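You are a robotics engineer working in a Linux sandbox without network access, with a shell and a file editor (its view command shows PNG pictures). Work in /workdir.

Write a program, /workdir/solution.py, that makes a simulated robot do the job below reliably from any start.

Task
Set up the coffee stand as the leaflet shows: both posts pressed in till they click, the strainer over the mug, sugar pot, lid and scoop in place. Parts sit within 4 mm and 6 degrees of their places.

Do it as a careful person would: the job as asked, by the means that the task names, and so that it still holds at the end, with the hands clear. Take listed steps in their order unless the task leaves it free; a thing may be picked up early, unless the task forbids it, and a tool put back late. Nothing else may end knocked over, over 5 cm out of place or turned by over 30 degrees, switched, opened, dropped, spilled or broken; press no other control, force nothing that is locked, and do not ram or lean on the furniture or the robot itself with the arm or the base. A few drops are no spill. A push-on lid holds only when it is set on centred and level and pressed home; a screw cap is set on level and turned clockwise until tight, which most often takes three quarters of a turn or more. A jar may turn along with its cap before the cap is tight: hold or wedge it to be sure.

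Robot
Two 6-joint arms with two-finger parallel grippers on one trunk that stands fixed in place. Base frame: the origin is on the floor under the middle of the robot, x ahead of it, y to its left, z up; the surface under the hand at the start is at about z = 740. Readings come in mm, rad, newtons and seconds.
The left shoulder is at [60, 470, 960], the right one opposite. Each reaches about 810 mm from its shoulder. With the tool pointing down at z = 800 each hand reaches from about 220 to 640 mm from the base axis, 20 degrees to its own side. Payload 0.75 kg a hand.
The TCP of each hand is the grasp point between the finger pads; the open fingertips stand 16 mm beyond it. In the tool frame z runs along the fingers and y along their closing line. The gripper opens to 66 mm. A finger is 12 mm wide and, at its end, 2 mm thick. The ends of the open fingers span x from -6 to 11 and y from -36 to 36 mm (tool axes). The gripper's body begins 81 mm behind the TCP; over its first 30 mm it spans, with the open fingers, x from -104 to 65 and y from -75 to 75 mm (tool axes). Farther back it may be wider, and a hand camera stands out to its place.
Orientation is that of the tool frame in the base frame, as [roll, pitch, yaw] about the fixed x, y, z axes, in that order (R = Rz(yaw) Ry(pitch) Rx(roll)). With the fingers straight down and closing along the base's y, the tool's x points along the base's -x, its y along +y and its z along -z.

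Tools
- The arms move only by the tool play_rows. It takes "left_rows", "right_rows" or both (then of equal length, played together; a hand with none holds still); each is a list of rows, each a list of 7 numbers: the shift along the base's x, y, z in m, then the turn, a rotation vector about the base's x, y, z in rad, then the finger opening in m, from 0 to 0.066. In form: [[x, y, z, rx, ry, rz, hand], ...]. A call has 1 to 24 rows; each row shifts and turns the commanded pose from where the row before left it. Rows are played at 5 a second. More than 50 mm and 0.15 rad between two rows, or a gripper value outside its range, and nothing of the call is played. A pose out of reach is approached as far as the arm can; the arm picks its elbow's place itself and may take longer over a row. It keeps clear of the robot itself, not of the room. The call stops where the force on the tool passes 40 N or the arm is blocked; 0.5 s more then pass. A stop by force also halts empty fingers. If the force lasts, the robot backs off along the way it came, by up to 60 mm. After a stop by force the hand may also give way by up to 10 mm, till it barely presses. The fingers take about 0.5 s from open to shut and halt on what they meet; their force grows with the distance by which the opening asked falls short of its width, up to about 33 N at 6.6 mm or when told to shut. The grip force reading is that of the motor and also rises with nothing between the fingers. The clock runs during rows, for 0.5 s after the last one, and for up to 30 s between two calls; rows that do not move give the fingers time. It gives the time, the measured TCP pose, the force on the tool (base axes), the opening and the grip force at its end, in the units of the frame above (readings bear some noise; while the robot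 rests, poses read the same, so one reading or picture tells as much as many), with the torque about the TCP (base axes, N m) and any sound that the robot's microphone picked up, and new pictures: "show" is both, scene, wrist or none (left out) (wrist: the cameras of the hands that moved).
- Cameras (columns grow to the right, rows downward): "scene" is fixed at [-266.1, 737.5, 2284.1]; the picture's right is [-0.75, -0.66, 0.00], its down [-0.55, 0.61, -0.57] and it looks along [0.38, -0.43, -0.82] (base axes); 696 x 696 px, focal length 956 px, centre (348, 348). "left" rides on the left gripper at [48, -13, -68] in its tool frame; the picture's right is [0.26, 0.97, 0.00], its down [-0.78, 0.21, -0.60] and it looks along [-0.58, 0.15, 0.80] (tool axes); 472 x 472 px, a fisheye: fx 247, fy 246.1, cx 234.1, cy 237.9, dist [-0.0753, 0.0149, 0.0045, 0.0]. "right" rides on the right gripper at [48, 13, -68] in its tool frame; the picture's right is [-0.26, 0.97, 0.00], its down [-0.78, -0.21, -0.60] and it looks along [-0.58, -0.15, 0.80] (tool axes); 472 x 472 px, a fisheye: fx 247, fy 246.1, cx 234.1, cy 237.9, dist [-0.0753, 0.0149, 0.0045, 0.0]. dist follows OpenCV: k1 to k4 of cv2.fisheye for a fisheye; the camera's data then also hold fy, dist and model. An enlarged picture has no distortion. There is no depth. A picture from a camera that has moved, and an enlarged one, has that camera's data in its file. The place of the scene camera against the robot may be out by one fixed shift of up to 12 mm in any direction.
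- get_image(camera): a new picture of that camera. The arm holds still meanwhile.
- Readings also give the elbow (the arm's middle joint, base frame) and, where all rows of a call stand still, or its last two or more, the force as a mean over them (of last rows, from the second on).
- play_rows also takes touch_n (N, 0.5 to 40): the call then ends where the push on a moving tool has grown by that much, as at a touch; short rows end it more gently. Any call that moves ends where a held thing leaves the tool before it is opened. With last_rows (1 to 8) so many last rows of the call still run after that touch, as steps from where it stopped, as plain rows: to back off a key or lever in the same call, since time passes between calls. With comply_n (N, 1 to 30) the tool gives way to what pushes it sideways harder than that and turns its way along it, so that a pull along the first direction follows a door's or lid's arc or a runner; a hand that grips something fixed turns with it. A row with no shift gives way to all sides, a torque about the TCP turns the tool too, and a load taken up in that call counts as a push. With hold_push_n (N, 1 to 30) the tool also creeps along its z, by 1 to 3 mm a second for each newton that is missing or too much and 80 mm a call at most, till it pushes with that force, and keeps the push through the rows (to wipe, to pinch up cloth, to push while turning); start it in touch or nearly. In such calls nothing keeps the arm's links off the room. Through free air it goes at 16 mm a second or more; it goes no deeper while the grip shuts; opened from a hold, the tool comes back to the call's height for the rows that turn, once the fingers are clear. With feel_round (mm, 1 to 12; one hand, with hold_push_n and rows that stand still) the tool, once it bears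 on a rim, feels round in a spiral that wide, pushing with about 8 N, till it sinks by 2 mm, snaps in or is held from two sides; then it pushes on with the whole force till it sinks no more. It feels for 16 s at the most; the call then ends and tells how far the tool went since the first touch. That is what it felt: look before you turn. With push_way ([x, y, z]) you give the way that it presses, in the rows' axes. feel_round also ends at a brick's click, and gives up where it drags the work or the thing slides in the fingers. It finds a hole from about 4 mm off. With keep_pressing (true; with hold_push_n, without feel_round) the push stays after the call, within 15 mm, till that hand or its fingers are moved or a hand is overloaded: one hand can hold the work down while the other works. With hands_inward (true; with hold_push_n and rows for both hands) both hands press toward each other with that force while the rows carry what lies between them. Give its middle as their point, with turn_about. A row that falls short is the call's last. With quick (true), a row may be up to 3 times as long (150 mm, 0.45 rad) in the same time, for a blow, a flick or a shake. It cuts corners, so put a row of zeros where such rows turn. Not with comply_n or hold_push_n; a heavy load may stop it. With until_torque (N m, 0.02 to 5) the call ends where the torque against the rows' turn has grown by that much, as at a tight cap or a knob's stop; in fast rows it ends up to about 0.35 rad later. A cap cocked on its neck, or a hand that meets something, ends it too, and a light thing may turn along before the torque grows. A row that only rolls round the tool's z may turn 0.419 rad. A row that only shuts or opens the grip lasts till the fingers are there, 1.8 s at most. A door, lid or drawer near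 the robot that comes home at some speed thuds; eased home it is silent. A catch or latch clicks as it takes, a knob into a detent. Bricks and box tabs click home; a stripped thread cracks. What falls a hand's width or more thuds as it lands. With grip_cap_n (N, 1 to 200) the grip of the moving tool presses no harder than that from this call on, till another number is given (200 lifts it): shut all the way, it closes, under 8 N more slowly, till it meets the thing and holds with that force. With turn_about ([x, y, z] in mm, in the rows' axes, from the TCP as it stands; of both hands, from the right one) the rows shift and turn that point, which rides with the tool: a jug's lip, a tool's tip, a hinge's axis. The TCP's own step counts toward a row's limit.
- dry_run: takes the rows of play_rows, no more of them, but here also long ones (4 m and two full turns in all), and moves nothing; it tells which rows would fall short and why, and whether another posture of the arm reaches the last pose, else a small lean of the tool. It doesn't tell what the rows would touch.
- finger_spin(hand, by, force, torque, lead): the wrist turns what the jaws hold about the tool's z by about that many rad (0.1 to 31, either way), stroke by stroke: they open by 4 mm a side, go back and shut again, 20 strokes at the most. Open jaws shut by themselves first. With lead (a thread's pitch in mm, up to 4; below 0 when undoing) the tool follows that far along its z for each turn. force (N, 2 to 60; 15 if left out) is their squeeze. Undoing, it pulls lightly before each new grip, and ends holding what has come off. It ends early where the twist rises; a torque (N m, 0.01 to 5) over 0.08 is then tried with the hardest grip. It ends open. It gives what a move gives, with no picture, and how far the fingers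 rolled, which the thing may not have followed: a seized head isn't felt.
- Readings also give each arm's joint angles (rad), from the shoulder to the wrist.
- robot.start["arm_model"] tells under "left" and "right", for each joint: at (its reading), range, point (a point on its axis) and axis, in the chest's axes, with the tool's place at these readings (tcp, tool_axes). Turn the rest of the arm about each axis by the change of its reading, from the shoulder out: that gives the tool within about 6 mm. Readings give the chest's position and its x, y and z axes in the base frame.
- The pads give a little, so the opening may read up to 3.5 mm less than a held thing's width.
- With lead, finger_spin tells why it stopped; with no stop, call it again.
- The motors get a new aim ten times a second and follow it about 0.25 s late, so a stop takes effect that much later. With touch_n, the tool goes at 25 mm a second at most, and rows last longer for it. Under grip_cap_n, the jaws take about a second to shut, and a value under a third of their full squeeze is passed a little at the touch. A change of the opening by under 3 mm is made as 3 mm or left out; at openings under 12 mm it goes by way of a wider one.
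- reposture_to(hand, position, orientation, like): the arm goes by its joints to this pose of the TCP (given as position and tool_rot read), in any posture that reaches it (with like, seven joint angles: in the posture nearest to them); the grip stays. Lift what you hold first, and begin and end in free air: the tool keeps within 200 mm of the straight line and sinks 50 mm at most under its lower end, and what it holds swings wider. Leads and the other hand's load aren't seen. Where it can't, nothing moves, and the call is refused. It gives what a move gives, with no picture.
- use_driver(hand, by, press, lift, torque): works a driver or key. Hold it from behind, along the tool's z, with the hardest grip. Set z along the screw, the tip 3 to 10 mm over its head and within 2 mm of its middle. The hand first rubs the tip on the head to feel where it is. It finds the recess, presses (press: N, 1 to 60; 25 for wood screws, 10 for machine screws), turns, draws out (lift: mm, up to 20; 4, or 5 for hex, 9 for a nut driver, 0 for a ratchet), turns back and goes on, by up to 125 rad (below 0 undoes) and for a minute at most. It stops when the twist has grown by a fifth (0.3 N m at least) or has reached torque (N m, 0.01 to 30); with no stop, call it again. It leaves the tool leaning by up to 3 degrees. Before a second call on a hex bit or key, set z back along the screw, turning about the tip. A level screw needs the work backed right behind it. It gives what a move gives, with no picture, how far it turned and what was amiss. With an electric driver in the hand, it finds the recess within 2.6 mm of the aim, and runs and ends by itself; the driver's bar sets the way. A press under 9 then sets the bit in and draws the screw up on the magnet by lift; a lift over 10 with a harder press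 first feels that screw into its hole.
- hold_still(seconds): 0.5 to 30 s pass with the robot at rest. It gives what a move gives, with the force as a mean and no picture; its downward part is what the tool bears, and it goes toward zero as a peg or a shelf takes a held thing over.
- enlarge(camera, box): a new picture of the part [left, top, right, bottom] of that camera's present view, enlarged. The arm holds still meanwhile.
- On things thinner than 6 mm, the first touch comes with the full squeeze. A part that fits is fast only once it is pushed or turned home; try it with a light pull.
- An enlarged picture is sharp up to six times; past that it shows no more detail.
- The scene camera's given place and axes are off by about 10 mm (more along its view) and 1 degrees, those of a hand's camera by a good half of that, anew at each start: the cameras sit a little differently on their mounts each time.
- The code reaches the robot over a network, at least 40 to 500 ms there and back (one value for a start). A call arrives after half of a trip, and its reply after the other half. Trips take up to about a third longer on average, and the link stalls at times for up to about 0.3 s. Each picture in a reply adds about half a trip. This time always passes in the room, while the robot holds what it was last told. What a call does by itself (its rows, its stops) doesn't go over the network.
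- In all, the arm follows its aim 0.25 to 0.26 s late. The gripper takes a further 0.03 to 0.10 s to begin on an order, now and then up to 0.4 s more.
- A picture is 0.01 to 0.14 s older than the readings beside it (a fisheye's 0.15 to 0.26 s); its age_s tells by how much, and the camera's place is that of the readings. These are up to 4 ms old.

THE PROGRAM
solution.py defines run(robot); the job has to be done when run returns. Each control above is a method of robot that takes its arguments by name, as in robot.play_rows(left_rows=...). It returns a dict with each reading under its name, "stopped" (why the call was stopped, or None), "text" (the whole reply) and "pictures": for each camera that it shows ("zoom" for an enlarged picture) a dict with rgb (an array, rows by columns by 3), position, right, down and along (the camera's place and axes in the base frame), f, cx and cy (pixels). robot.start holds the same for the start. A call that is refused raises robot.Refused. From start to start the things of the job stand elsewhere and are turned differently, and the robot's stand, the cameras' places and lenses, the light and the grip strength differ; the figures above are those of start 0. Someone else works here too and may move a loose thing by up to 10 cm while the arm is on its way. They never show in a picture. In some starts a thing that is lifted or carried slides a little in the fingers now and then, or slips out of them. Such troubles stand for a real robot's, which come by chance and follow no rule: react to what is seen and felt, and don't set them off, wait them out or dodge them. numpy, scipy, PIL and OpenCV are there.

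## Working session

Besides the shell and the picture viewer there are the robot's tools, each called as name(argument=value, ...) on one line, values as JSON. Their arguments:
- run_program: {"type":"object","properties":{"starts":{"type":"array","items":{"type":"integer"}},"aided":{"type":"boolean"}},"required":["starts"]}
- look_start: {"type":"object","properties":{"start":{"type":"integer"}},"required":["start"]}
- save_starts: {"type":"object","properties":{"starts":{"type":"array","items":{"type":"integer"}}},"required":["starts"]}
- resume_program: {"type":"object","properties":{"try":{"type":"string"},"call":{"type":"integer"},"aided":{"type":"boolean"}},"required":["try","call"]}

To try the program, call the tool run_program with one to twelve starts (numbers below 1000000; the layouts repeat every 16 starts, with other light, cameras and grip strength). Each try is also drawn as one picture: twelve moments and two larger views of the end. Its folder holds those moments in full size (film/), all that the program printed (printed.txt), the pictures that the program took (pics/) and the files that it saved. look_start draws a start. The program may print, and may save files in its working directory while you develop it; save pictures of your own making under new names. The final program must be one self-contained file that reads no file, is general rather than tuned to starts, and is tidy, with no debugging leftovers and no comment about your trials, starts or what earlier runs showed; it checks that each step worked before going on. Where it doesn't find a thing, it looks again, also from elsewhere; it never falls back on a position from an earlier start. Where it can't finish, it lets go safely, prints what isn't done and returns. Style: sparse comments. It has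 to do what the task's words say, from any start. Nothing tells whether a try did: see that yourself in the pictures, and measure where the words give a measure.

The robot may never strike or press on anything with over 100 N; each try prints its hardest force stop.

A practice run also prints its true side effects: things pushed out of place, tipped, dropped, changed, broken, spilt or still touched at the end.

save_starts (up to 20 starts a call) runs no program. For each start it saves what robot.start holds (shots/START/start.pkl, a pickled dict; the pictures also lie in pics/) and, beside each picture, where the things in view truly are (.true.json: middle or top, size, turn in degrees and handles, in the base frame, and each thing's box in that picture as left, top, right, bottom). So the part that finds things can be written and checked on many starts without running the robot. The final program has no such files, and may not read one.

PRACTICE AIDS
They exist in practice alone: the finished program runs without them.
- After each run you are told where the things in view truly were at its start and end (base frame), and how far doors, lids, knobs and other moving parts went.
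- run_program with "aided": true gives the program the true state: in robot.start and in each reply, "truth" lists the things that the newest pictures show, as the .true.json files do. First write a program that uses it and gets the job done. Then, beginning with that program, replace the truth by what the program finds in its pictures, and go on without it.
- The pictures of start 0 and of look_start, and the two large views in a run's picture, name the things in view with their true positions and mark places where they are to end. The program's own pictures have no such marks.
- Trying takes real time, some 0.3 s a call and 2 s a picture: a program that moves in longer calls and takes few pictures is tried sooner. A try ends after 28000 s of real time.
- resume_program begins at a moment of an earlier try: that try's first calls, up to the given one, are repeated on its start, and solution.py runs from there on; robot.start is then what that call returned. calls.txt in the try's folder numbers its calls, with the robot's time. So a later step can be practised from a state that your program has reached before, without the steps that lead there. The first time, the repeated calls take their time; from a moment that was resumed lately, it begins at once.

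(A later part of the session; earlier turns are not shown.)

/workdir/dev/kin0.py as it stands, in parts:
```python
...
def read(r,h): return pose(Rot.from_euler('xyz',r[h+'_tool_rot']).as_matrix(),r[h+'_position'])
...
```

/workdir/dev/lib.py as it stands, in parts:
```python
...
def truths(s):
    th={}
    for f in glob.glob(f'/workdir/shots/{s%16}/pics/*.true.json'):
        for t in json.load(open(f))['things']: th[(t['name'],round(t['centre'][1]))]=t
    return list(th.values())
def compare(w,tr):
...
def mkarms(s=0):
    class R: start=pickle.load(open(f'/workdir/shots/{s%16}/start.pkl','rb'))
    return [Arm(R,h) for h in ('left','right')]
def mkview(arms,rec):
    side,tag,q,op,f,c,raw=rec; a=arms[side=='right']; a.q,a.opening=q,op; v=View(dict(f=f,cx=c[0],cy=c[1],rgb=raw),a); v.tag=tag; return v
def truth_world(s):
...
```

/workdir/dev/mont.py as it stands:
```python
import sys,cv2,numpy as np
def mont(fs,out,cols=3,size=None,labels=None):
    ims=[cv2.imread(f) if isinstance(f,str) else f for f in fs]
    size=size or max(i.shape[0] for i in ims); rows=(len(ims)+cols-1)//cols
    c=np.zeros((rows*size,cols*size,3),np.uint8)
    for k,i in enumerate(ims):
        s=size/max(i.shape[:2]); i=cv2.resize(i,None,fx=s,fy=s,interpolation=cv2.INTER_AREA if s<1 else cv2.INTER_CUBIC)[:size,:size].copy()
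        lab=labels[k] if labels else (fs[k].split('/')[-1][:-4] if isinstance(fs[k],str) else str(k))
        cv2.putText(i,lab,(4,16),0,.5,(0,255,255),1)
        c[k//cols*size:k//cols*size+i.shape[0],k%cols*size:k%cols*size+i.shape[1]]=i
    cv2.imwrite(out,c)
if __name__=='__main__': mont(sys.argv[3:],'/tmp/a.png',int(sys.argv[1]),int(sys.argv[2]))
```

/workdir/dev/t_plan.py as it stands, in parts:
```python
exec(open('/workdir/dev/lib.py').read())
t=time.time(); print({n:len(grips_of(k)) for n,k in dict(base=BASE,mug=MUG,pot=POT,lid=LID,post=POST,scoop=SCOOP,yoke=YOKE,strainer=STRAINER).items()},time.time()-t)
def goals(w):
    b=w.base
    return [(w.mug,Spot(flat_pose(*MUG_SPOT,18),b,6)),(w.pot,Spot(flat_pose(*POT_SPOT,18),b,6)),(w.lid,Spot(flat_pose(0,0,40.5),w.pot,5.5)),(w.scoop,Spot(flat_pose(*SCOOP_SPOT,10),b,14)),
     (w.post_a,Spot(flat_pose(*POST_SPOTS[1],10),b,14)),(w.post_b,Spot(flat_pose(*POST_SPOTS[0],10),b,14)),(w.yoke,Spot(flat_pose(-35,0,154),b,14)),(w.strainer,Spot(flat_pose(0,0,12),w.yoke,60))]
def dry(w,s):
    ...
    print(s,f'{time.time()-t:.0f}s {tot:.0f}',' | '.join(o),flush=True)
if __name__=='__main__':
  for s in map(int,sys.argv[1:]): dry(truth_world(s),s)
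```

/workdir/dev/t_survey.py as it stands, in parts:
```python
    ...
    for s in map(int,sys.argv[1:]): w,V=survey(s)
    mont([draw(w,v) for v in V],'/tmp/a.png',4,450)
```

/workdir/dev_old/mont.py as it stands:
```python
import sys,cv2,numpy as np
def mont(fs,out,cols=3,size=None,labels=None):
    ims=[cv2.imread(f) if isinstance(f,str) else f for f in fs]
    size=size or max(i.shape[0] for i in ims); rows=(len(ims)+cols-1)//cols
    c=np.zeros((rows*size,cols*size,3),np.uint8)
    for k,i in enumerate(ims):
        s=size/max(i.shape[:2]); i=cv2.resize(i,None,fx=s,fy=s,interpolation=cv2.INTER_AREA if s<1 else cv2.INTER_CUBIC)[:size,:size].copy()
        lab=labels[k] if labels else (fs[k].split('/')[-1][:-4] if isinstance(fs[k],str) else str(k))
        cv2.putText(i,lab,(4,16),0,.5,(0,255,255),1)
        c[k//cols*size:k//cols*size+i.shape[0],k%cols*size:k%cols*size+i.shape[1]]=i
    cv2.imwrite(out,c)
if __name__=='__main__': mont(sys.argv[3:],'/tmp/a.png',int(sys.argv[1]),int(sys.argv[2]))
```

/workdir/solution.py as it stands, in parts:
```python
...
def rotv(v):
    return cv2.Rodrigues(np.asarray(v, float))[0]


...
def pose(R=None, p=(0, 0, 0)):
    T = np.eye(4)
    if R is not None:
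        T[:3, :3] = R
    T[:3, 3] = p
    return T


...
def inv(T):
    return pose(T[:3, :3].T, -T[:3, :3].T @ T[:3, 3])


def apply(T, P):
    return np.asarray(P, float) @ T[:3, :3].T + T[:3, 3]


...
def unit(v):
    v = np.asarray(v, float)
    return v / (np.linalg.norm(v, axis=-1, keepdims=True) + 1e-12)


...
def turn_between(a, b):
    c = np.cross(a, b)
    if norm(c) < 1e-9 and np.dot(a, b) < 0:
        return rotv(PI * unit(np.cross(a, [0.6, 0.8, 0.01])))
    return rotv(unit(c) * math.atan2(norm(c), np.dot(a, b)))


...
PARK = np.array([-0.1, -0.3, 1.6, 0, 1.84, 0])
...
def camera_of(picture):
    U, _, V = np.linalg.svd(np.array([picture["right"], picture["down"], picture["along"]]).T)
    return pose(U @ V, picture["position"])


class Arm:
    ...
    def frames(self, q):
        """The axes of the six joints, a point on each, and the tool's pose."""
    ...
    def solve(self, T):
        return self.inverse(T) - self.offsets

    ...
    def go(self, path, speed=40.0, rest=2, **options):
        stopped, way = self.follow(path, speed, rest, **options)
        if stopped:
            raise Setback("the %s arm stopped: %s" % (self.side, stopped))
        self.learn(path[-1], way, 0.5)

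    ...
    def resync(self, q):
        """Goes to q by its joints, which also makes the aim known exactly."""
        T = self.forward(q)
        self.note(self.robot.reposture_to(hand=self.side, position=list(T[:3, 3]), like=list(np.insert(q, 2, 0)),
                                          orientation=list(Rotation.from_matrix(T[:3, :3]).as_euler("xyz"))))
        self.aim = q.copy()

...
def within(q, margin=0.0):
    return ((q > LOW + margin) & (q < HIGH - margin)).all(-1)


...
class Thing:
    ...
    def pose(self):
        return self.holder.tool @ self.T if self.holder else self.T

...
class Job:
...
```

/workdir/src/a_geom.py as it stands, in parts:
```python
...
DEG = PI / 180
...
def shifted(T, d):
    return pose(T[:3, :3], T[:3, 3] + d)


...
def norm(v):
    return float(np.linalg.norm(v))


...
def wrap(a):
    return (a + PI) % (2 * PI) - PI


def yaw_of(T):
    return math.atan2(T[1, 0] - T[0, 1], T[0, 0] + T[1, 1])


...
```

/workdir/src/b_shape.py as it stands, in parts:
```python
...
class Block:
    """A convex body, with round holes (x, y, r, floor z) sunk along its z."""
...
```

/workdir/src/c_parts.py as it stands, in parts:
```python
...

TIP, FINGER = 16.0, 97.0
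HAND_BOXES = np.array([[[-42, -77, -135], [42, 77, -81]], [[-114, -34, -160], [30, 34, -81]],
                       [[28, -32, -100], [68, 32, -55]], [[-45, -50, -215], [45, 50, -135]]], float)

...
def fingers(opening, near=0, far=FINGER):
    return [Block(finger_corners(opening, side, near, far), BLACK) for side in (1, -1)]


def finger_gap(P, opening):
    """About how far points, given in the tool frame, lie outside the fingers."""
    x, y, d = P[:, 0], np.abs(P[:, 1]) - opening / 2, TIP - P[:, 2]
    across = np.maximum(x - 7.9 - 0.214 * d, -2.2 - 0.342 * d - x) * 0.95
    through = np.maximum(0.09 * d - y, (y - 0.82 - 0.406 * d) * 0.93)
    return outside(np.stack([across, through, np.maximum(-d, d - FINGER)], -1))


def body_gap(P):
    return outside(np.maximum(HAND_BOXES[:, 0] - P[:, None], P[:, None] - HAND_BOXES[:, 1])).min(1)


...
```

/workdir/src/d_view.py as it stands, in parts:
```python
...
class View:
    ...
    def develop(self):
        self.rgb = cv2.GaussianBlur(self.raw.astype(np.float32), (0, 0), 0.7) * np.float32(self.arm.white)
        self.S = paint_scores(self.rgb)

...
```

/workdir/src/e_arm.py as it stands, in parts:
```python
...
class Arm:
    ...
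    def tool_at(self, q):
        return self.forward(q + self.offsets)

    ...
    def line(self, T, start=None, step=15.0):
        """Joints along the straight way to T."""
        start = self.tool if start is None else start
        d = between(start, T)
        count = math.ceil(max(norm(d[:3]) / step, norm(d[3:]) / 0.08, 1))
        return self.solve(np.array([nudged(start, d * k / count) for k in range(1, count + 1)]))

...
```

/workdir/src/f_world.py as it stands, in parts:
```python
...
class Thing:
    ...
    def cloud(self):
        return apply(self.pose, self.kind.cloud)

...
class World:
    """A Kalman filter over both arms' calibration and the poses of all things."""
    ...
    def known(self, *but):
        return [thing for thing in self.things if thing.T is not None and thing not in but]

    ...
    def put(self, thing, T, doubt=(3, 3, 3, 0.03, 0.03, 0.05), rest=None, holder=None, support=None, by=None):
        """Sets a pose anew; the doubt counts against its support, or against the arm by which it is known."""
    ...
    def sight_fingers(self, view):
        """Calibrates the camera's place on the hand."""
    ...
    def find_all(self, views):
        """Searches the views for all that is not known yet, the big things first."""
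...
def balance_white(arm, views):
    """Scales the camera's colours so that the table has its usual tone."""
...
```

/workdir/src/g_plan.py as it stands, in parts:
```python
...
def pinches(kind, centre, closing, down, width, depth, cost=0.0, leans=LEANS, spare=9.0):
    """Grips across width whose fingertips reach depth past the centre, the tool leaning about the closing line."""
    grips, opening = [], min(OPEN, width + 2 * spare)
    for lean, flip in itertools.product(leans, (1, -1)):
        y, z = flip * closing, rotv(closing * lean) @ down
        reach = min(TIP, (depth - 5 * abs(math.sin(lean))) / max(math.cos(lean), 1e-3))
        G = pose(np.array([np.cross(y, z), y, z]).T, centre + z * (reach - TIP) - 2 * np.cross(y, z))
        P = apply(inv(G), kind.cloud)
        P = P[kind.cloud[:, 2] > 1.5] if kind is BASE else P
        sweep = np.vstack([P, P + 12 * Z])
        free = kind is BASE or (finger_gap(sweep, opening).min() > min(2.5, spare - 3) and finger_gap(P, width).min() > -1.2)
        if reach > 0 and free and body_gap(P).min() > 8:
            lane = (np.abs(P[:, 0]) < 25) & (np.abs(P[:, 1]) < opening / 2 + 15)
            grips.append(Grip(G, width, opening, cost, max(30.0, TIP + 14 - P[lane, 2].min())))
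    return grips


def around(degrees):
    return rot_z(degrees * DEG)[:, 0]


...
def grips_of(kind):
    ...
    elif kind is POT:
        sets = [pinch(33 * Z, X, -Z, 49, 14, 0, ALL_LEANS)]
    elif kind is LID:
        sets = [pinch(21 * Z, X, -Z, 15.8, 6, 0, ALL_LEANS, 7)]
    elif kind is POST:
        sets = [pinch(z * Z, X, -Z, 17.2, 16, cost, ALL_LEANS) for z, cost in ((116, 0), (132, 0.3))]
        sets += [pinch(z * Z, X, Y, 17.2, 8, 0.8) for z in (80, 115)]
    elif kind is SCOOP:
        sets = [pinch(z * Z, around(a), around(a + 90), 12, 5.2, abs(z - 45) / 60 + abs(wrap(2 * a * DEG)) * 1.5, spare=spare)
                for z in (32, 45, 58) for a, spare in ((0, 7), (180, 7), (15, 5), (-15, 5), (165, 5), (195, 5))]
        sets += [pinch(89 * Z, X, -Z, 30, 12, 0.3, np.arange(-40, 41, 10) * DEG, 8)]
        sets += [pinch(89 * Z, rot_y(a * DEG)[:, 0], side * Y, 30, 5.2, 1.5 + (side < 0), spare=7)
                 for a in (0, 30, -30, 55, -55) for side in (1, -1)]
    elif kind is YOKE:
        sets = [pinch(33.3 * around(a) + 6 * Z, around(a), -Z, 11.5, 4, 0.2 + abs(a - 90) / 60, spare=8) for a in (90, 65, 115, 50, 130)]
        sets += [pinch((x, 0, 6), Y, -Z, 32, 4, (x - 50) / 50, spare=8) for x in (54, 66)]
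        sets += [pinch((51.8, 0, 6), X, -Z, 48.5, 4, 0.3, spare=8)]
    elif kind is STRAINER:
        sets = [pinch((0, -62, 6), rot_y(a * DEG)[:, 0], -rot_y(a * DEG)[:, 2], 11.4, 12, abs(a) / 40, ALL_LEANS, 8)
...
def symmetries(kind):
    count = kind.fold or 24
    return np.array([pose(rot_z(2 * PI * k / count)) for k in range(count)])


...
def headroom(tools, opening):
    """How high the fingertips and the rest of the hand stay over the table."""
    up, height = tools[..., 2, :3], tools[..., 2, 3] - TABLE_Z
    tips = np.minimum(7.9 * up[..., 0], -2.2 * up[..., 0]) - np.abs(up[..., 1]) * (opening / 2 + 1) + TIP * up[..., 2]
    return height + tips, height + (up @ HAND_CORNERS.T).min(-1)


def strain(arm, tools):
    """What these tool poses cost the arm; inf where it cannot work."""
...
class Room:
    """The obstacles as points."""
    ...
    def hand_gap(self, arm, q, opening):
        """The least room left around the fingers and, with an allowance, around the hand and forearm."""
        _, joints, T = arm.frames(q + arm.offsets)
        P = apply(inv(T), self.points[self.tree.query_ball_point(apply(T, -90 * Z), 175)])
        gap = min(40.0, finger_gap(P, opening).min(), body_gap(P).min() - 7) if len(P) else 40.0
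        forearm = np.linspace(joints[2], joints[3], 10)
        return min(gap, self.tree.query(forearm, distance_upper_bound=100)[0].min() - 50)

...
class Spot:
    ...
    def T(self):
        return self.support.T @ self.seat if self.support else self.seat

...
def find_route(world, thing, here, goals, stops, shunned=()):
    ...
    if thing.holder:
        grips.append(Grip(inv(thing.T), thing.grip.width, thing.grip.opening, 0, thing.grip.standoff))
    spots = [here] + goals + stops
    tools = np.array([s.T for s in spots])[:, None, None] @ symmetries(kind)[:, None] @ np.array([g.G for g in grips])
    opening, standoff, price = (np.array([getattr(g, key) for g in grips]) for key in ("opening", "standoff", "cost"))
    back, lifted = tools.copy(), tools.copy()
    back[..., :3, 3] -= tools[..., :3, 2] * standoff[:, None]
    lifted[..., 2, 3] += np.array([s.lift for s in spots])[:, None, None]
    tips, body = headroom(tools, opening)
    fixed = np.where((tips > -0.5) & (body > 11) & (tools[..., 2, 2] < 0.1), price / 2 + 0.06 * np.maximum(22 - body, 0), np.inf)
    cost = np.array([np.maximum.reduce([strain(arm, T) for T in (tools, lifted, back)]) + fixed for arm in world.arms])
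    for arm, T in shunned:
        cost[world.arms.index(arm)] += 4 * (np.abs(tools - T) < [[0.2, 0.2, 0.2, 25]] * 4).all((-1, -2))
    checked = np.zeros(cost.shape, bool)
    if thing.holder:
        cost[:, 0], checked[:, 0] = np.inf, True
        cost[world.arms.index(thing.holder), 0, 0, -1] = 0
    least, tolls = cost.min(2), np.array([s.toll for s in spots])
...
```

```bash
cd /workdir; export OMP_NUM_THREADS=1 OPENBLAS_NUM_THREADS=1; cat >> dev/lib.py <<'E'
def survey_file(s): return pickle.load(open(f'/workdir/runs/00{8+(s>7)}_start{s}/views.pkl','rb'))
def seen_world(s):
    w=World(mkarms(s)); T=survey_file(s)[1]
    for t in w.things: w.put(t,T[t.name])
    w.post_a.depth=w.post_b.depth=14; w.strainer.depth=60
    return w
def topview(w,k=.55,extra=()):
    im=np.full((int(640*k),int(1150*k),3),235,np.uint8); f=lambda P:np.c_[(600-P[:,1])*k,(830-P[:,0])*k].astype(int)
    for a in w.arms:
        for r in (590,690): cv2.circle(im,tuple(f(a.shoulder[None])[0].tolist()),int(r*k),(200,200,200),1)
    col=dict(base=(60,100,170),leaflet=(150,150,150),block=(90,190,210),beaker=(120,120,120),rest=(90,190,210),mug=(170,60,20),pot=(0,0,200),lid=(0,0,120),scoop=(0,150,0),post_a=(0,0,0),post_b=(0,0,0),yoke=(30,70,140),strainer=(160,0,160))
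    for t in w.known():
        P=t.cloud
        if t.name=='base': P=P[(P[:,2]<760)|(np.abs(t.kind.cloud[:,1]+56)<1)]; P=P[P[:,2]>745]
        for u in f(P): cv2.circle(im,tuple(u.tolist()),0,col[t.name])
    for P in extra:
        for u in f(P): cv2.circle(im,tuple(u.tolist()),1,(255,0,0))
    return im
E
python3 - <<'E'
exec(open('/workdir/dev/lib.py').read())
ims=[]
for s in range(16):
    w=seen_world(s); print(s,compare(w,truths(s)).replace('!!',''),'up' if w.scoop.T[2,1]<0 else 'down',w.leaflet.T[:2,3].round(),round(yaw_of(w.leaflet.T)/DEG)); im=topview(w,.42); cv2.putText(im,str(s),(5,20),0,.6,(0,0,0)); ims.append(im)
ims=ims+[ims[0]*0]*2
cv2.imwrite('/tmp/a.png',np.vstack([np.hstack(ims[i:i+3]) for i in range(0,18,3)]))
E
```

```text
0 base 2.1 beaker 1.5 rest 2.9 mug 1.3@-3 pot 1.7 lid 1.7 scoop 1.0 post_a 2.8 post_b 3.2 yoke 2.3 strain 2.1 up [860. 100.] 4
1 base 3.0 block 2.7 beaker 3.6 rest 2.5 mug 3.0 pot 4.9 lid 4.5 scoop 2.9@-4 post_a 2.7 post_b 2.9 yoke 1.5 strain 3.5@-3 up [845.  50.] -8
2 base 6.1 beaker 6.8 mug 4.3 pot 9.0 lid 5.9 scoop 8.1 post_a 8.5 post_b 7.9 yoke 6.9 strain 7.2 down [875.   0.] 0
3 base 3.3 beaker 3.1 mug 2.8 pot 2.5 lid 4.3 scoop 4.3@3 post_a 3.7 post_b 3.5 yoke 2.5 strain 3.7 up [875.  75.] 0
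4 base 4.1 block 6.7 beaker 6.2 rest 5.4 mug 6.0 pot 8.0 lid 3.6 scoop 4.2 post_a 6.0 post_b 6.6 yoke 3.2 strain 6.2 down [875.  25.] 0
5 base 10.9 block 8.0 rest 7.2 mug 10.0 pot 12.1 lid 11.4 scoop 10.3 post_a 8.0 post_b 7.6 yoke 6.8 strain 12.2 down [845.   0.] 0
6 base 5.7 block 5.3 beaker 5.3 rest 5.2 mug 4.6@-2 pot 4.2 lid 3.2 scoop 3.8 post_a 5.9 post_b 5.3 yoke 5.7 strain 5.4 up [860.  25.] 0
7 base 6.5 rest 4.5 mug 6.2 pot 5.5 lid 7.3 scoop 5.7 post_a 5.5 post_b 5.4 yoke 3.9 strain 8.3 down [830. 100.] -4
8 base 9.2 beaker 9.2 mug 8.4 pot 11.6 lid 8.6 scoop 11.1 post_a 10.3 post_b 10.3 yoke 9.3 strain 9.6 down [875. -75.] -4
9 base 7.7 beaker 9.5 rest 7.7 mug 8.9@2 pot 10.8 lid 8.7 scoop 7.9 post_a 7.0 post_b 7.8 yoke 6.2 strain 10.2 up [860.  25.] 0
10 base 5.3 block 6.7 beaker 6.6 rest 5.2 mug 5.3 pot 5.0 lid 12.9 scoop 6.0 post_a 6.7 post_b 6.4 yoke 4.6z-2 strain 6.5 down [845. 175.] -4
11 base 2.3 block 5.3 beaker 21.3 rest 3.7 mug 10.5@30 pot 23.6 lid 21.7 scoop 22.6 post_a 4.6 post_b 5.3 yoke 2.0 strain 20.3 down [860.   0.] 8
12 base 2.2 block 2.5 beaker 3.0 rest 2.3 mug 2.0 pot 3.7 lid 1.3 scoop 4.3 post_a 2.8 post_b 2.5 yoke 0.6 strain 2.8 down [ 860. -175.] 8
13 base 7.9 block 7.8 beaker 5.4 rest 6.7 mug 4.5 pot 4.9 lid 4.8 scoop 7.8@5 post_a 7.8 post_b 7.9 yoke 5.5 strain 6.0 up [845.  50.] -8
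14 base 5.1 block 5.7 beaker 4.4 rest 4.2 mug 5.7 pot 3.8 lid 2.9 scoop 5.6 post_a 5.7 post_b 4.9 yoke 3.4 strain 4.7 down [830.  50.] 0
15 base 3.9 beaker 5.9 rest 4.5 mug 5.2 pot 4.7 lid 4.3 scoop 4.1 post_a 4.7 post_b 5.0 yoke 6.0z-2 strain 5.6 up [860. -50.] 4
```

View /tmp/a.png

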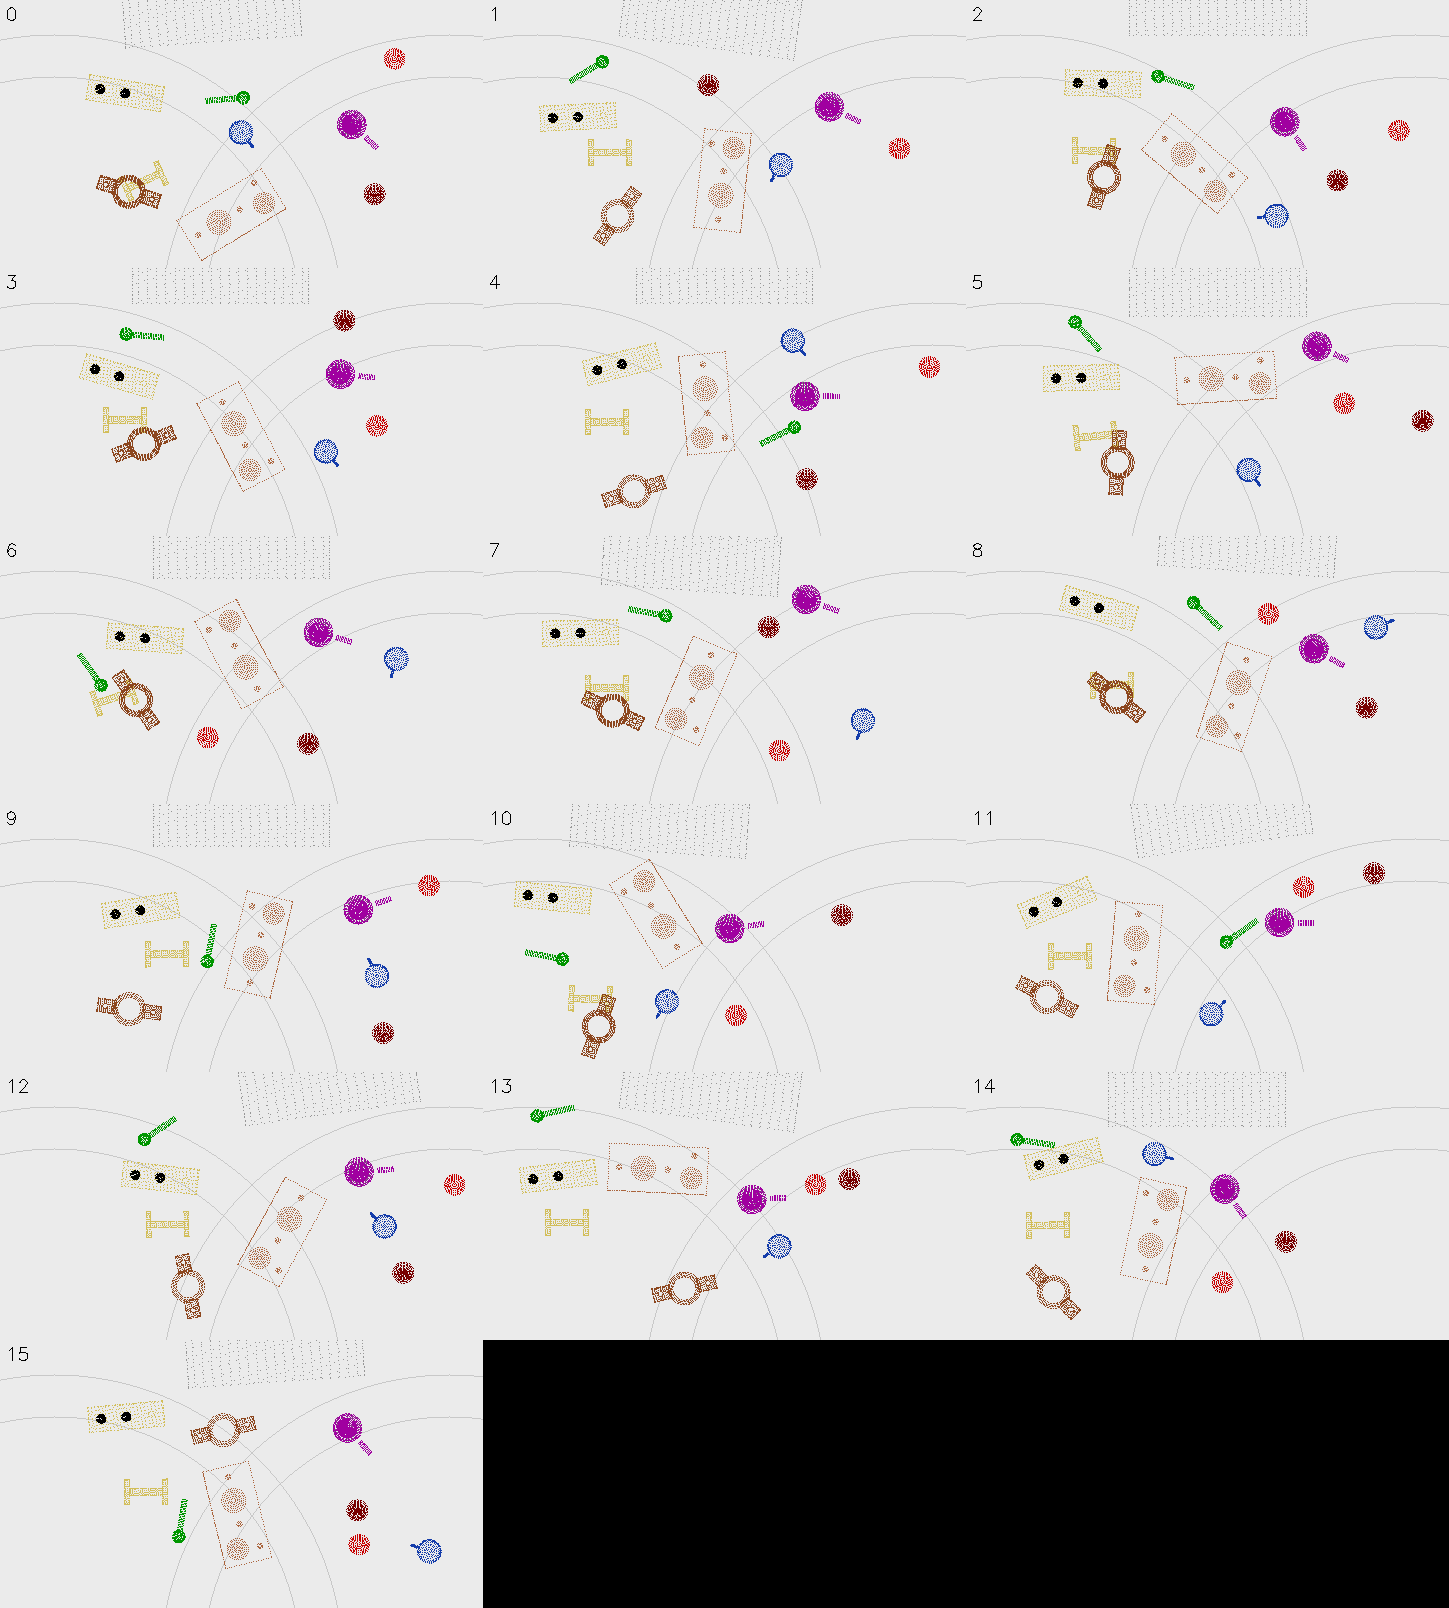

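```bash
cd /workdir; cat > dev/e7.py <<'E'
import pickle
def run(robot):
    j=Job(robot); L,R=j.arms; out=[]
    for a in j.arms: a.resync(PARK)
    C=camera_of(robot.start['pictures']['scene']); pic=robot.start['pictures']['scene']
    a=L; p=np.array([480,330,1130.]); ray=unit(p-C[:3,3])
    for name,ax in (('x',X),('-x',-X),('y',Y),('-y',-Y)):
        best=None
        for r in range(0,360,5):
            Rr=rotv(ray*r*DEG)@turn_between(ax,-ray); T=pose(Rr,p+Rr[:,2]*100); q=a.solve(T)
            if within(q,.1) and T[2,3]>1020 and T[0,3]<680:
                c=abs(q[3])+abs(q[4]-.8)*.5
                if best is None or c<best[0]: best=(c,q)
        if best is None: print(name,'none'); continue
        a.go(np.linspace(a.q,best[1],10)[1:],rest=4); print(name,a.q)
        for P,h in ((apply(a.read,[0,0,-110]),85),(a.frames(a.q)[1][2:4].mean(0),125)):
            c=apply(inv(C),P); uv=348+pic['f']*c[:2]/c[2]; h=h*1.25
            b=[int(np.clip(v,0,696)) for v in (uv[0]-h,uv[1]-h,uv[0]+h,uv[1]+h)]
            z=robot.enlarge(camera='scene',box=b)['pictures']['zoom']; out.append((name,a.q.copy(),z))
    pickle.dump(out,open('hand.pkl','wb'))
E
cat src/*.py dev/e7.py > solution.py
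```

```text
(no output)
```

run_program(starts=[0], aided=true)

```text
start 0: the program ran to its end; ended at 33 s after 16 calls; force stops 0; side effects: none; picture: runs/010_start0/film.png
truly, at the start (base frame, mm): stand base middle [321.0, 48.0, 752.0], turned -58.0 degrees; coffee scoop middle [595.0, 57.0, 746.0], turned 5.0 degrees; enamel mug middle [508.0, 19.0, 768.0], turned -47.0 degrees; sugar pot middle [690.0, -341.0, 763.0], turned -139.0 degrees; sugar pot lid middle [369.0, -293.0, 753.0], turned -88.0 degrees; ring yoke middle [376.0, 293.0, 754.0], turned -108.0 degrees; flannel strainer middle [518.0, -257.0, 796.0], turned -43.0 degrees; turned post middle [620.0, 359.0, 827.0], turned -100.0 degrees; turned post middle [610.0, 300.0, 827.0], turned -100.0 degrees; strainer beaker middle [534.0, -239.0, 780.0], turned -113.0 degrees; yoke rest middle [402.0, 258.0, 746.0], turned -66.0 degrees
truly, at the end (base frame, mm): stand base middle [321.0, 48.0, 752.0], turned -58.0 degrees; coffee scoop middle [595.0, 57.0, 746.0], turned 5.0 degrees; enamel mug middle [508.0, 19.0, 768.0], turned -47.0 degrees; sugar pot middle [690.0, -341.0, 763.0], turned -139.0 degrees; sugar pot lid middle [369.0, -293.0, 753.0], turned -88.0 degrees; ring yoke middle [376.0, 293.0, 754.0], turned -108.0 degrees; flannel strainer middle [518.0, -257.0, 796.0], turned -43.0 degrees; turned post middle [620.0, 359.0, 827.0], turned -100.0 degrees; turned post middle [610.0, 300.0, 827.0], turned -100.0 degrees; peg block middle [610.0, 300.0, 751.0], turned -100.0 degrees; yoke rest middle [402.0, 258.0, 746.0], turned -66.0 degrees
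x [ 0.51098126  0.452541    1.25883342 -1.12829646  1.99026196 -0.70121974]
-x [ 0.50606537  0.45214036  1.26333592 -1.11285584  1.99312076  2.44080718]
y [ 0.50395008  0.45043716  1.24529597 -1.0911012   2.01991612  0.87681234]
-y [ 0.50358087  0.44884417  1.25613156 -1.10323093  2.00930436 -2.26270225]
```

```bash
cd /workdir; cat > dev/t_hand.py <<'E'
exec(open('/workdir/dev/lib.py').read())
D=pickle.load(open('runs/010_start0/hand.pkl','rb')); recs,_=survey_file(0); arms=mkarms(0); w=World(arms); V=[mkview(arms,r) for r in recs]
for a in arms: balance_white(a,[v for v in V if v.arm is a and v.tag=='s'])
for v in V:
    if v.tag=='f': v.develop(); w.sight_fingers(v)
w.find_all([v for v in V if v.tag=='s']); a=arms[0]; print(a.offsets/DEG)
pickle.dump(a.offsets,open('/tmp/off.pkl','wb'))
E
python3 dev/t_hand.py; cat > dev/t_hand2.py <<'E'
exec(open('/workdir/dev/lib.py').read())
D=pickle.load(open('runs/010_start0/hand.pkl','rb')); a=mkarms(0)[0]; a.offsets=pickle.load(open('/tmp/off.pkl','rb')); ims=[]
for k in (0,4,2,1):
    name,q,z=D[k]; C=camera_of(z); T=a.tool_at(q); im=np.clip(255*(z['rgb'][:,:,::-1]/255.)**.6,0,255).astype(np.uint8).copy()
    sh=np.array(eval(sys.argv[1]),float)
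    f=lambda P:(lambda c:(np.array([z['cx'],z['cy']])+z['f']*c[:,:2]/c[:,2:]).round().astype(int))(apply(inv(C),np.array(P)+sh))
    B=[Block(list(itertools.product(*l.T)),0) for l in HAND_BOXES]+fingers(66)
    for b,c in zip(B,[(0,0,255),(0,255,0),(255,0,0),(0,255,255),(255,0,255),(255,255,0),(0,128,255),(255,255,255),(255,255,255)]):
        u=f(apply(T,b.corners))
        for i,j in b.lines: cv2.line(im,tuple(u[i].tolist()),tuple(u[j].tolist()),c,1)
    J=a.frames(q+a.offsets)[1]; u=f(J[2:4]); cv2.line(im,tuple(u[0].tolist()),tuple(u[1].tolist()),(255,255,255),1)
    for p in np.linspace(J[2],J[3],7): cv2.circle(im,tuple(f([p])[0].tolist()),int(30*z['f']/norm(p-C[:3,3])),(255,255,255),1)
    ims.append(im)
mont(ims,'/tmp/a.png',2,696)
E
python3 dev/t_hand2.py 0,0,0
```

```text
[-1.33 -0.33 -0.    2.63  1.72 -4.84]
```

View /tmp/a.png

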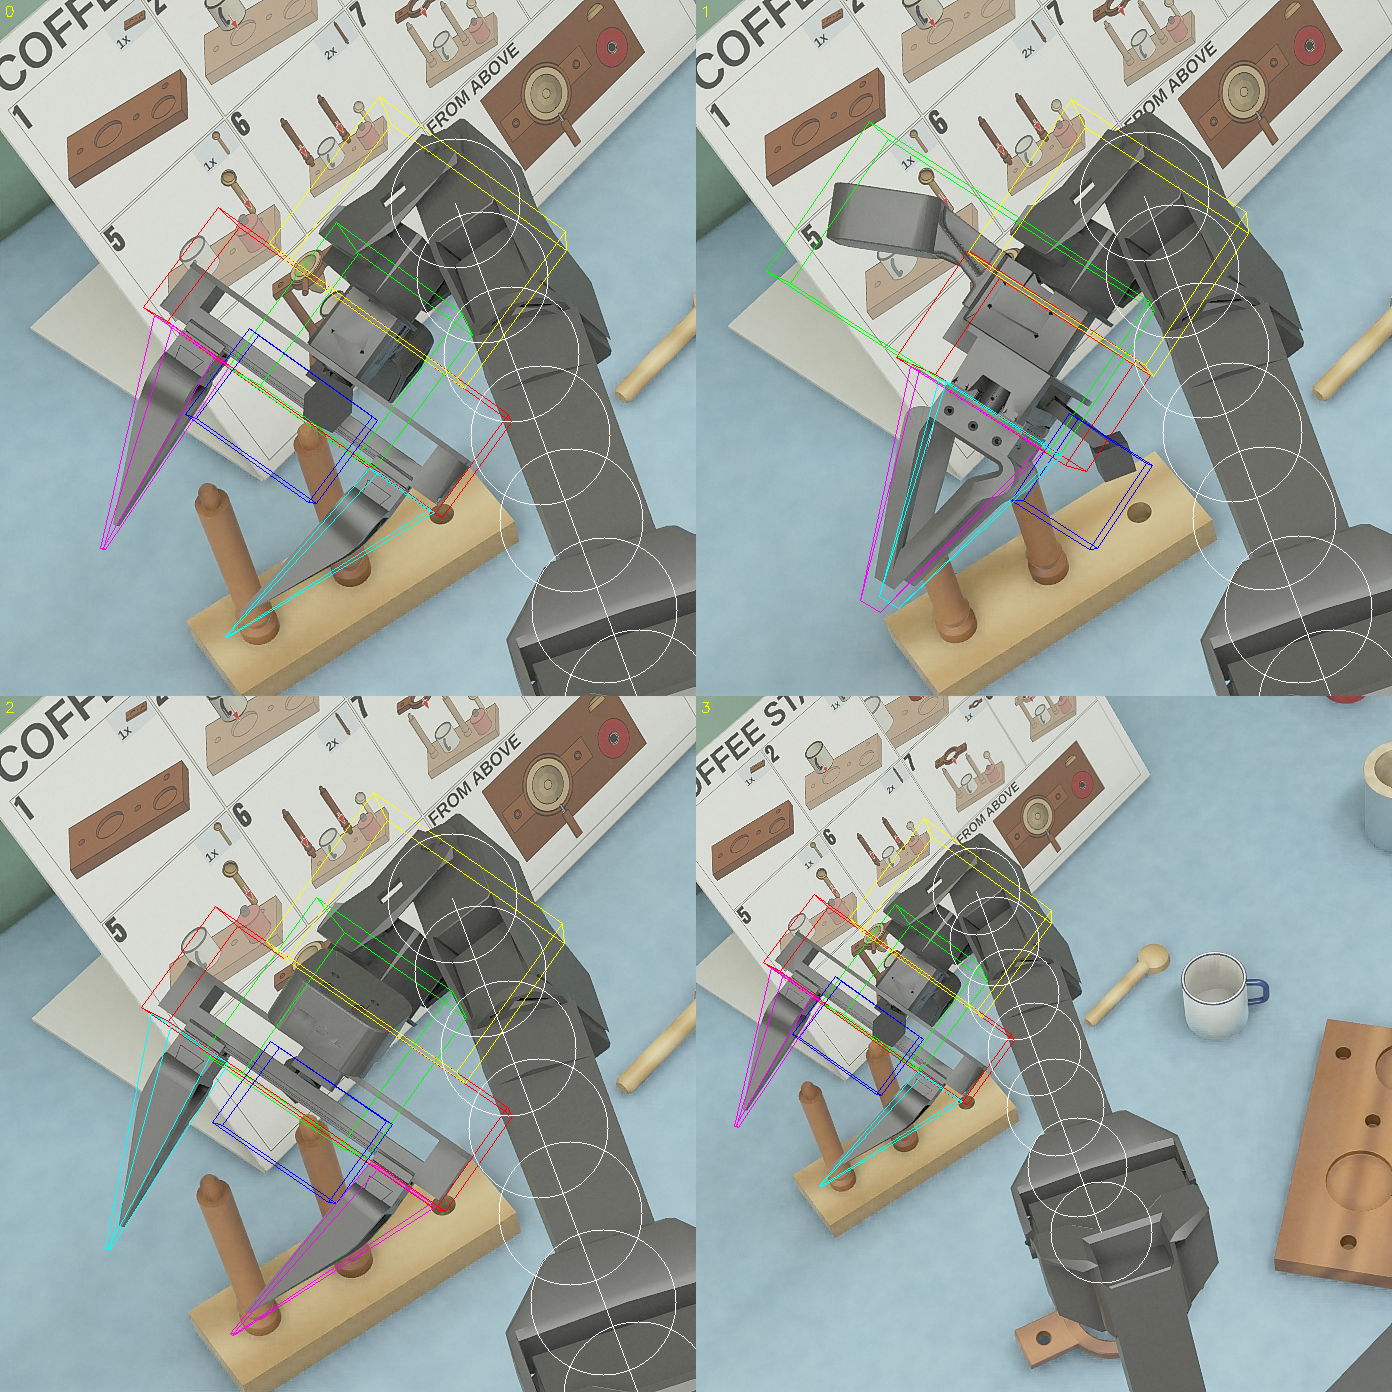

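```bash
cd /workdir; cat > dev/t_hand3.py <<'E'
exec(open('/workdir/dev/lib.py').read())
D=pickle.load(open('runs/010_start0/hand.pkl','rb')); a=mkarms(0)[0]; a.offsets=pickle.load(open('/tmp/off.pkl','rb')); ims=[]; k=2.6
for n,ax in ((0,Y),(4,X)):
    name,q,z=D[n]; C=camera_of(z); T=a.tool_at(q); im=np.clip(255*(z['rgb'][:,:,::-1]/255.)**.6,0,255).astype(np.uint8).copy()
    u,v=np.meshgrid(np.arange(-125,125,1/k),np.arange(-245,30,1/k)); P=apply(inv(C)@T,(u[...,None]*ax+v[...,None]*Z).reshape(-1,3))
    uv=(np.array([z['cx'],z['cy']])+z['f']*P[:,:2]/P[:,2:]+[15,-24]).reshape(*u.shape,2).astype('f')
    r=cv2.remap(im,uv[...,0],uv[...,1],cv2.INTER_CUBIC); o=r.copy()
    for g in range(-120,121,20): cv2.line(o,(int((g+125)*k),0),(int((g+125)*k),999),(0,255,255),1); cv2.putText(r,str(g),(int((g+125)*k)-10,12),0,.4,(0,0,255))
    for g in range(-240,21,20): cv2.line(o,(0,int((g+245)*k)),(999,int((g+245)*k)),(0,255,255),1); cv2.putText(r,str(g),(0,int((g+245)*k)+4),0,.4,(0,0,255))
    ims.append((r*.7+o*.3).astype(np.uint8))
cv2.imwrite('/tmp/a.png',np.hstack(ims))
E
python3 dev/t_hand3.py
```

```text
(no output)
```

View /tmp/a.png

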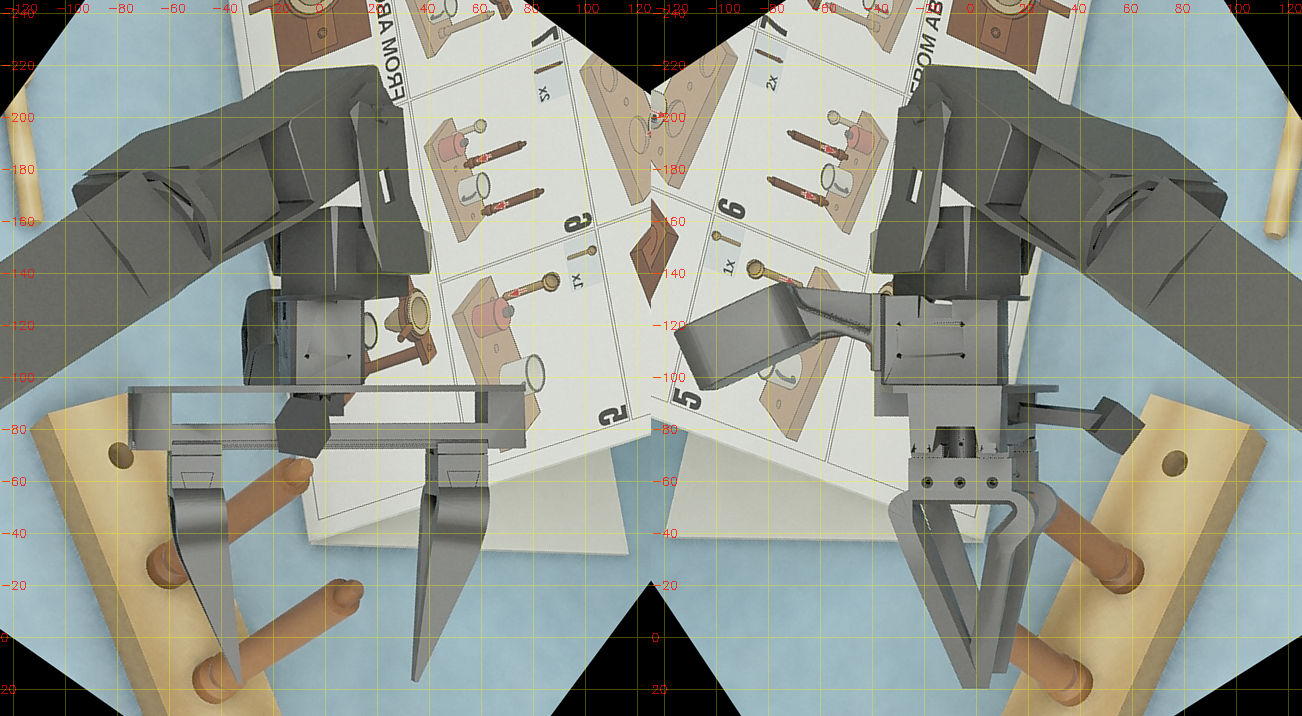

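```bash
cd /workdir; python3 - <<'E'
def sub(p,a,b):
    s=open(p).read(); assert a in s,(p,a); open(p,'w').write(s.replace(a,b))
sub('src/c_parts.py','''TIP, FINGER = 16.0, 97.0
HAND_BOXES = np.array([[[-42, -77, -135], [42, 77, -81]], [[-114, -34, -160], [30, 34, -81]],
                       [[28, -32, -100], [68, 32, -55]], [[-45, -50, -215], [45, 50, -135]]], float)''','''TIP, FINGER = 16.0, 90.0
HAND_BOXES = np.array([[[-26, -77, -98], [26, 77, -72]], [[-116, -24, -138], [22, 24, -93]],
                       [[20, -25, -96], [67, 25, -68]], [[-38, -38, -222], [38, 38, -130]]], float)''')
sub('src/c_parts.py','''    across = np.maximum(x - 7.9 - 0.214 * d, -2.2 - 0.342 * d - x) * 0.95
    through = np.maximum(0.09 * d - y, (y - 0.82 - 0.406 * d) * 0.93)
''','''    across = np.maximum(np.maximum(x - 7.9 - 0.214 * d - 0.3 * np.maximum(d - 35, 0), -2.2 - 0.342 * d - x) * 0.95, np.abs(x) - 31)
    through = np.maximum(np.maximum(np.minimum(0.09 * d, 4) - y, (y - 0.82 - 0.406 * d) * 0.93), y - 29)
''')
sub('src/g_plan.py','''        sets = [pinch(z * Z, around(a), around(a + 90), 12, 5.2, abs(z - 45) / 60 + abs(wrap(2 * a * DEG)) * 1.5, spare=spare)
                for z in (32, 45, 58) for a, spare in ((0, 7), (180, 7), (15, 5), (-15, 5), (165, 5), (195, 5))]
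''','''        rolls = ((0, 5.2, 7), (12, 4.6, 5), (-12, 4.6, 5), (22, 3.7, 4.5), (-22, 3.7, 4.5), (32, 2.6, 4), (-32, 2.6, 4))
        sets = [pinch(z * Z, around(a + b), around(a + b + 90), 12, depth, abs(z - 45) / 60 + (a / 16) ** 2, spare=spare)
                for z in (14, 32, 45, 58) for a, depth, spare in rolls for b in (0, 180)]
''')
sub('src/g_plan.py','''    tips, body = headroom(tools, opening)
    fixed = np.where((tips > -0.5)''','''    tips, body = headroom(tools, (opening + [g.width for g in grips]) / 2)
    fixed = np.where((tips > -1)''')
sub('src/g_plan.py','distance_upper_bound=100)[0].min() - 50)','distance_upper_bound=100)[0].min() - 38)')
sub('src/g_plan.py','''        if reach > 0 and free and body_gap(P).min() > 8:''','''        if reach > -1 and free and body_gap(P).min() > 8:''')
sub('dev/t_plan.py','dry(truth_world(s),s)','dry(seen_world(s),s)')
E
export OMP_NUM_THREADS=1 OPENBLAS_NUM_THREADS=1; (python3 dev/t_plan.py 0 1 2 3 4 5 6 7 > /tmp/o1 2>&1 &  python3 dev/t_plan.py 8 9 10 11 12 13 14 15 > /tmp/o2 2>&1; wait; cat /tmp/o1 /tmp/o2)
```

```text
{'base': 71, 'mug': 310, 'pot': 42, 'lid': 28, 'post': 120, 'scoop': 1316, 'yoke': 124, 'strainer': 209} 2.7265963554382324
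0 4s 11 mug:1.5 L30 | pot:0.5 R30 | lid:0.1 R10 | scoo:7.8 L32t L30>64 | post:0.1 L10 | post:0.0 L10 | yoke:0.5 L26>20 | stra:0.3 R10
1 10s 13 mug:0.1 R10 | pot:0.3 R20 | lid:1.5 L40 | scoo:10.7 L12t L20t R40>50 | post:0.1 L10 | post:0.0 L0 | yoke:0.1 L10 | stra:0.1 R10
2 14s 19 mug:1.1 L30 | pot:0.1 R10 | lid:0.1 R10 | scoo:15.2 L33t R40>50s L20 | post:0.2 L20 | post:0.2 L20 | yoke:0.2 L5 | stra:2.5 R45
3 4s 17 mug:1.1 R30 | pot:0.0 R0 | lid:FAIL | scoo:9.4 L22t L30>64 | post:0.1 L10 | post:0.2 L20 | yoke:0.5 L19 | stra:5.6 R10t R46
4 5s 12 mug:FAIL | pot:0.6 R30 | lid:0.5 R30 | scoo:4.2 R0t R40>50 | post:0.2 L20 | post:0.9 L40 | yoke:0.4 L20 | stra:5.5 R0t L50
5 2s 8 mug:1.5 L30 | pot:0.2 R20 | lid:0.2 R20 | scoo:FAIL | post:2.1 L50 | post:0.5 L30 | yoke:1.7 L34>40 | stra:1.4 R42
6 2s 9 mug:1.4 R30 | pot:1.5 L40 | lid:1.4 L40 | scoo:FAIL | post:0.9 L40 | post:0.5 L30 | yoke:1.2 L23>30 | stra:2.0 R31
7 3s 19 mug:1.7 R40 | pot:0.3 L20 | lid:1.4 R40 | scoo:8.5 L22t L37>60 | post:0.0 L10 | post:0.5 L30 | yoke:0.4 L5 | stra:6.0 R40s L40
{'base': 71, 'mug': 310, 'pot': 42, 'lid': 28, 'post': 120, 'scoop': 1316, 'yoke': 124, 'strainer': 209} 3.8637495040893555
8 3s 9 mug:0.2 R20 | pot:FAIL | lid:0.1 R10 | scoo:FAIL | post:0.5 L30 | post:2.6 L50 | yoke:0.8 L37>30 | stra:4.4 R0t R33
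9 5s 11 mug:0.8 R20 | pot:0.6 R30 | lid:0.8 R30 | scoo:6.9 L20t R20>70 | post:0.9 L40 | post:0.1 L10 | yoke:0.3 L20 | stra:0.5 R18
10 2s 10 mug:0.2 L10 | pot:0.5 L20 | lid:3.5 R0t L30 | scoo:2.8 L32>60 | post:0.2 L20 | post:0.0 L10 | yoke:0.4 L14>20 | stra:2.9 L41
11 3s 13 mug:0.0 L0 | pot:FAIL | lid:3.2 R20t L0 | scoo:2.6 L41>50 | post:0.0 L0 | post:0.1 L10 | yoke:0.2 L10 | stra:6.4 R10t L62
12 2s 4 mug:0.2 R10 | pot:0.1 R10 | lid:0.1 R10 | scoo:FAIL | post:0.5 L30 | post:FAIL | yoke:1.1 L30 | stra:1.7 R33
13 3s 13 mug:1.1 L30 | pot:3.4 R10t L20 | lid:3.4 R0t L20 | scoo:FAIL | post:0.3 L20 | post:0.1 L10 | yoke:0.5 L19 | stra:4.6 R30t L25
14 7s 17 mug:2.3 L40 | pot:0.0 L10 | lid:3.1 R0t L10 | scoo:9.0 L40>68s L10 | post:0.1 L10 | post:0.0 L10 | yoke:0.3 L20 | stra:2.0 R41
15 3s 12 mug:1.3 R40 | pot:0.1 R10 | lid:0.1 R10 | scoo:3.3 L40>56 | post:0.2 L20 | post:0.2 L20 | yoke:0.9 L30 | stra:5.9 R36s L10
```

```bash
cd /workdir; export OMP_NUM_THREADS=1 OPENBLAS_NUM_THREADS=1; cat > dev/t_why.py <<'E'
exec(open('/workdir/dev/t_plan.py').read().split("if __name__")[0])
def dbg(w,th,T,lift):
    room=Room(w,th); out=[]
    for arm in w.arms:
        n=[0,0,0]; best=(-99,)
        for S in symmetries(th.kind):
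            for g in grips_of(th.kind):
                A=T@S@g.G; tips,body=headroom(A,(g.opening+g.width)/2)
                if not(tips>-1 and body>11): continue
                n[0]+=1
                P=np.array([A,shifted(A,-A[:3,2]*g.standoff),shifted(A,Z*lift)])
                if not np.isfinite(strain(arm,P)).all(): continue
                n[1]+=1; gs=[room.hand_gap(arm,q,g.opening) for q in arm.solve(P)]; gap=min(gs); U=P[np.argmin(gs)]
                if gap>best[0]:
                    L=apply(inv(U),room.points); fg,bg=finger_gap(L,g.opening),body_gap(L)-7; i=np.minimum(fg,bg).argmin()
                    best=(round(gap),round(math.acos(-A[2,2])/DEG),int(np.argmin(gs)),L[i].round().tolist(),round(min(fg[i],bg[i])),int(room.points[i,2]))
                n[2]+=int(gap>3)
        if n[1]: out.append((arm.side[0],n,best))
    return out
for s,n in eval(sys.argv[1]):
    w=seen_world(s); th=getattr(w,n); T=th.T
    for t,g in goals(w):
        if t is th: break
        w.put(t,g.T)
    print(s,n,dbg(w,th,T,24),'GOAL',[x[:2] for x in dbg(w,th,g.T,20)])
E
python3 dev/t_why.py "[(3,'lid'),(4,'mug'),(8,'pot'),(11,'pot'),(5,'scoop'),(6,'scoop'),(8,'scoop'),(12,'scoop'),(13,'scoop')]"
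```

```text
{'base': 71, 'mug': 310, 'pot': 42, 'lid': 28, 'post': 120, 'scoop': 1316, 'yoke': 124, 'strainer': 209} 3.4080939292907715
3 lid [('r', [480, 16, 0], (-15, 40, 0, [18.0, 66.0, -82.0], -15, 822))] GOAL [('l', [624, 356, 308]), ('r', [624, 330, 294])]
4 mug [('r', [198, 16, 0], (1, 40, 0, [61.0, 33.0, -99.0], 1, 820))] GOAL [('l', [212, 37, 33]), ('r', [212, 1, 1])]
8 pot [('r', [480, 24, 0], (-4, 40, 0, [29.0, -76.0, -86.0], -4, 822))] GOAL [('l', [576, 300, 270]), ('r', [576, 280, 224])]
11 pot [('r', [480, 84, 0], (1, 20, 0, [-92.0, -25.0, -85.0], 1, 823))] GOAL [('l', [576, 440, 384])]
5 scoop [('l', [368, 81, 0], (1, 33, 2, [75.0, 27.0, -71.0], 1, 837))] GOAL [('r', [358, 91, 25])]
6 scoop [('l', [368, 273, 135], (40, 22, 0, [8.0, -128.0, -52.0], 48, 853))] GOAL [('l', [358, 98, 15])]
8 scoop [] GOAL [('l', [358, 130, 30]), ('r', [358, 90, 77])]
12 scoop [('l', [368, 17, 0], (-20, 40, 1, [-12.0, -63.0, -85.0], -20, 853))] GOAL [('l', [358, 100, 24]), ('r', [358, 73, 55])]
13 scoop [('l', [368, 19, 0], (-3, 32, 0, [40.0, -41.0, -198.0], -3, 903))] GOAL [('l', [358, 72, 19])]
```

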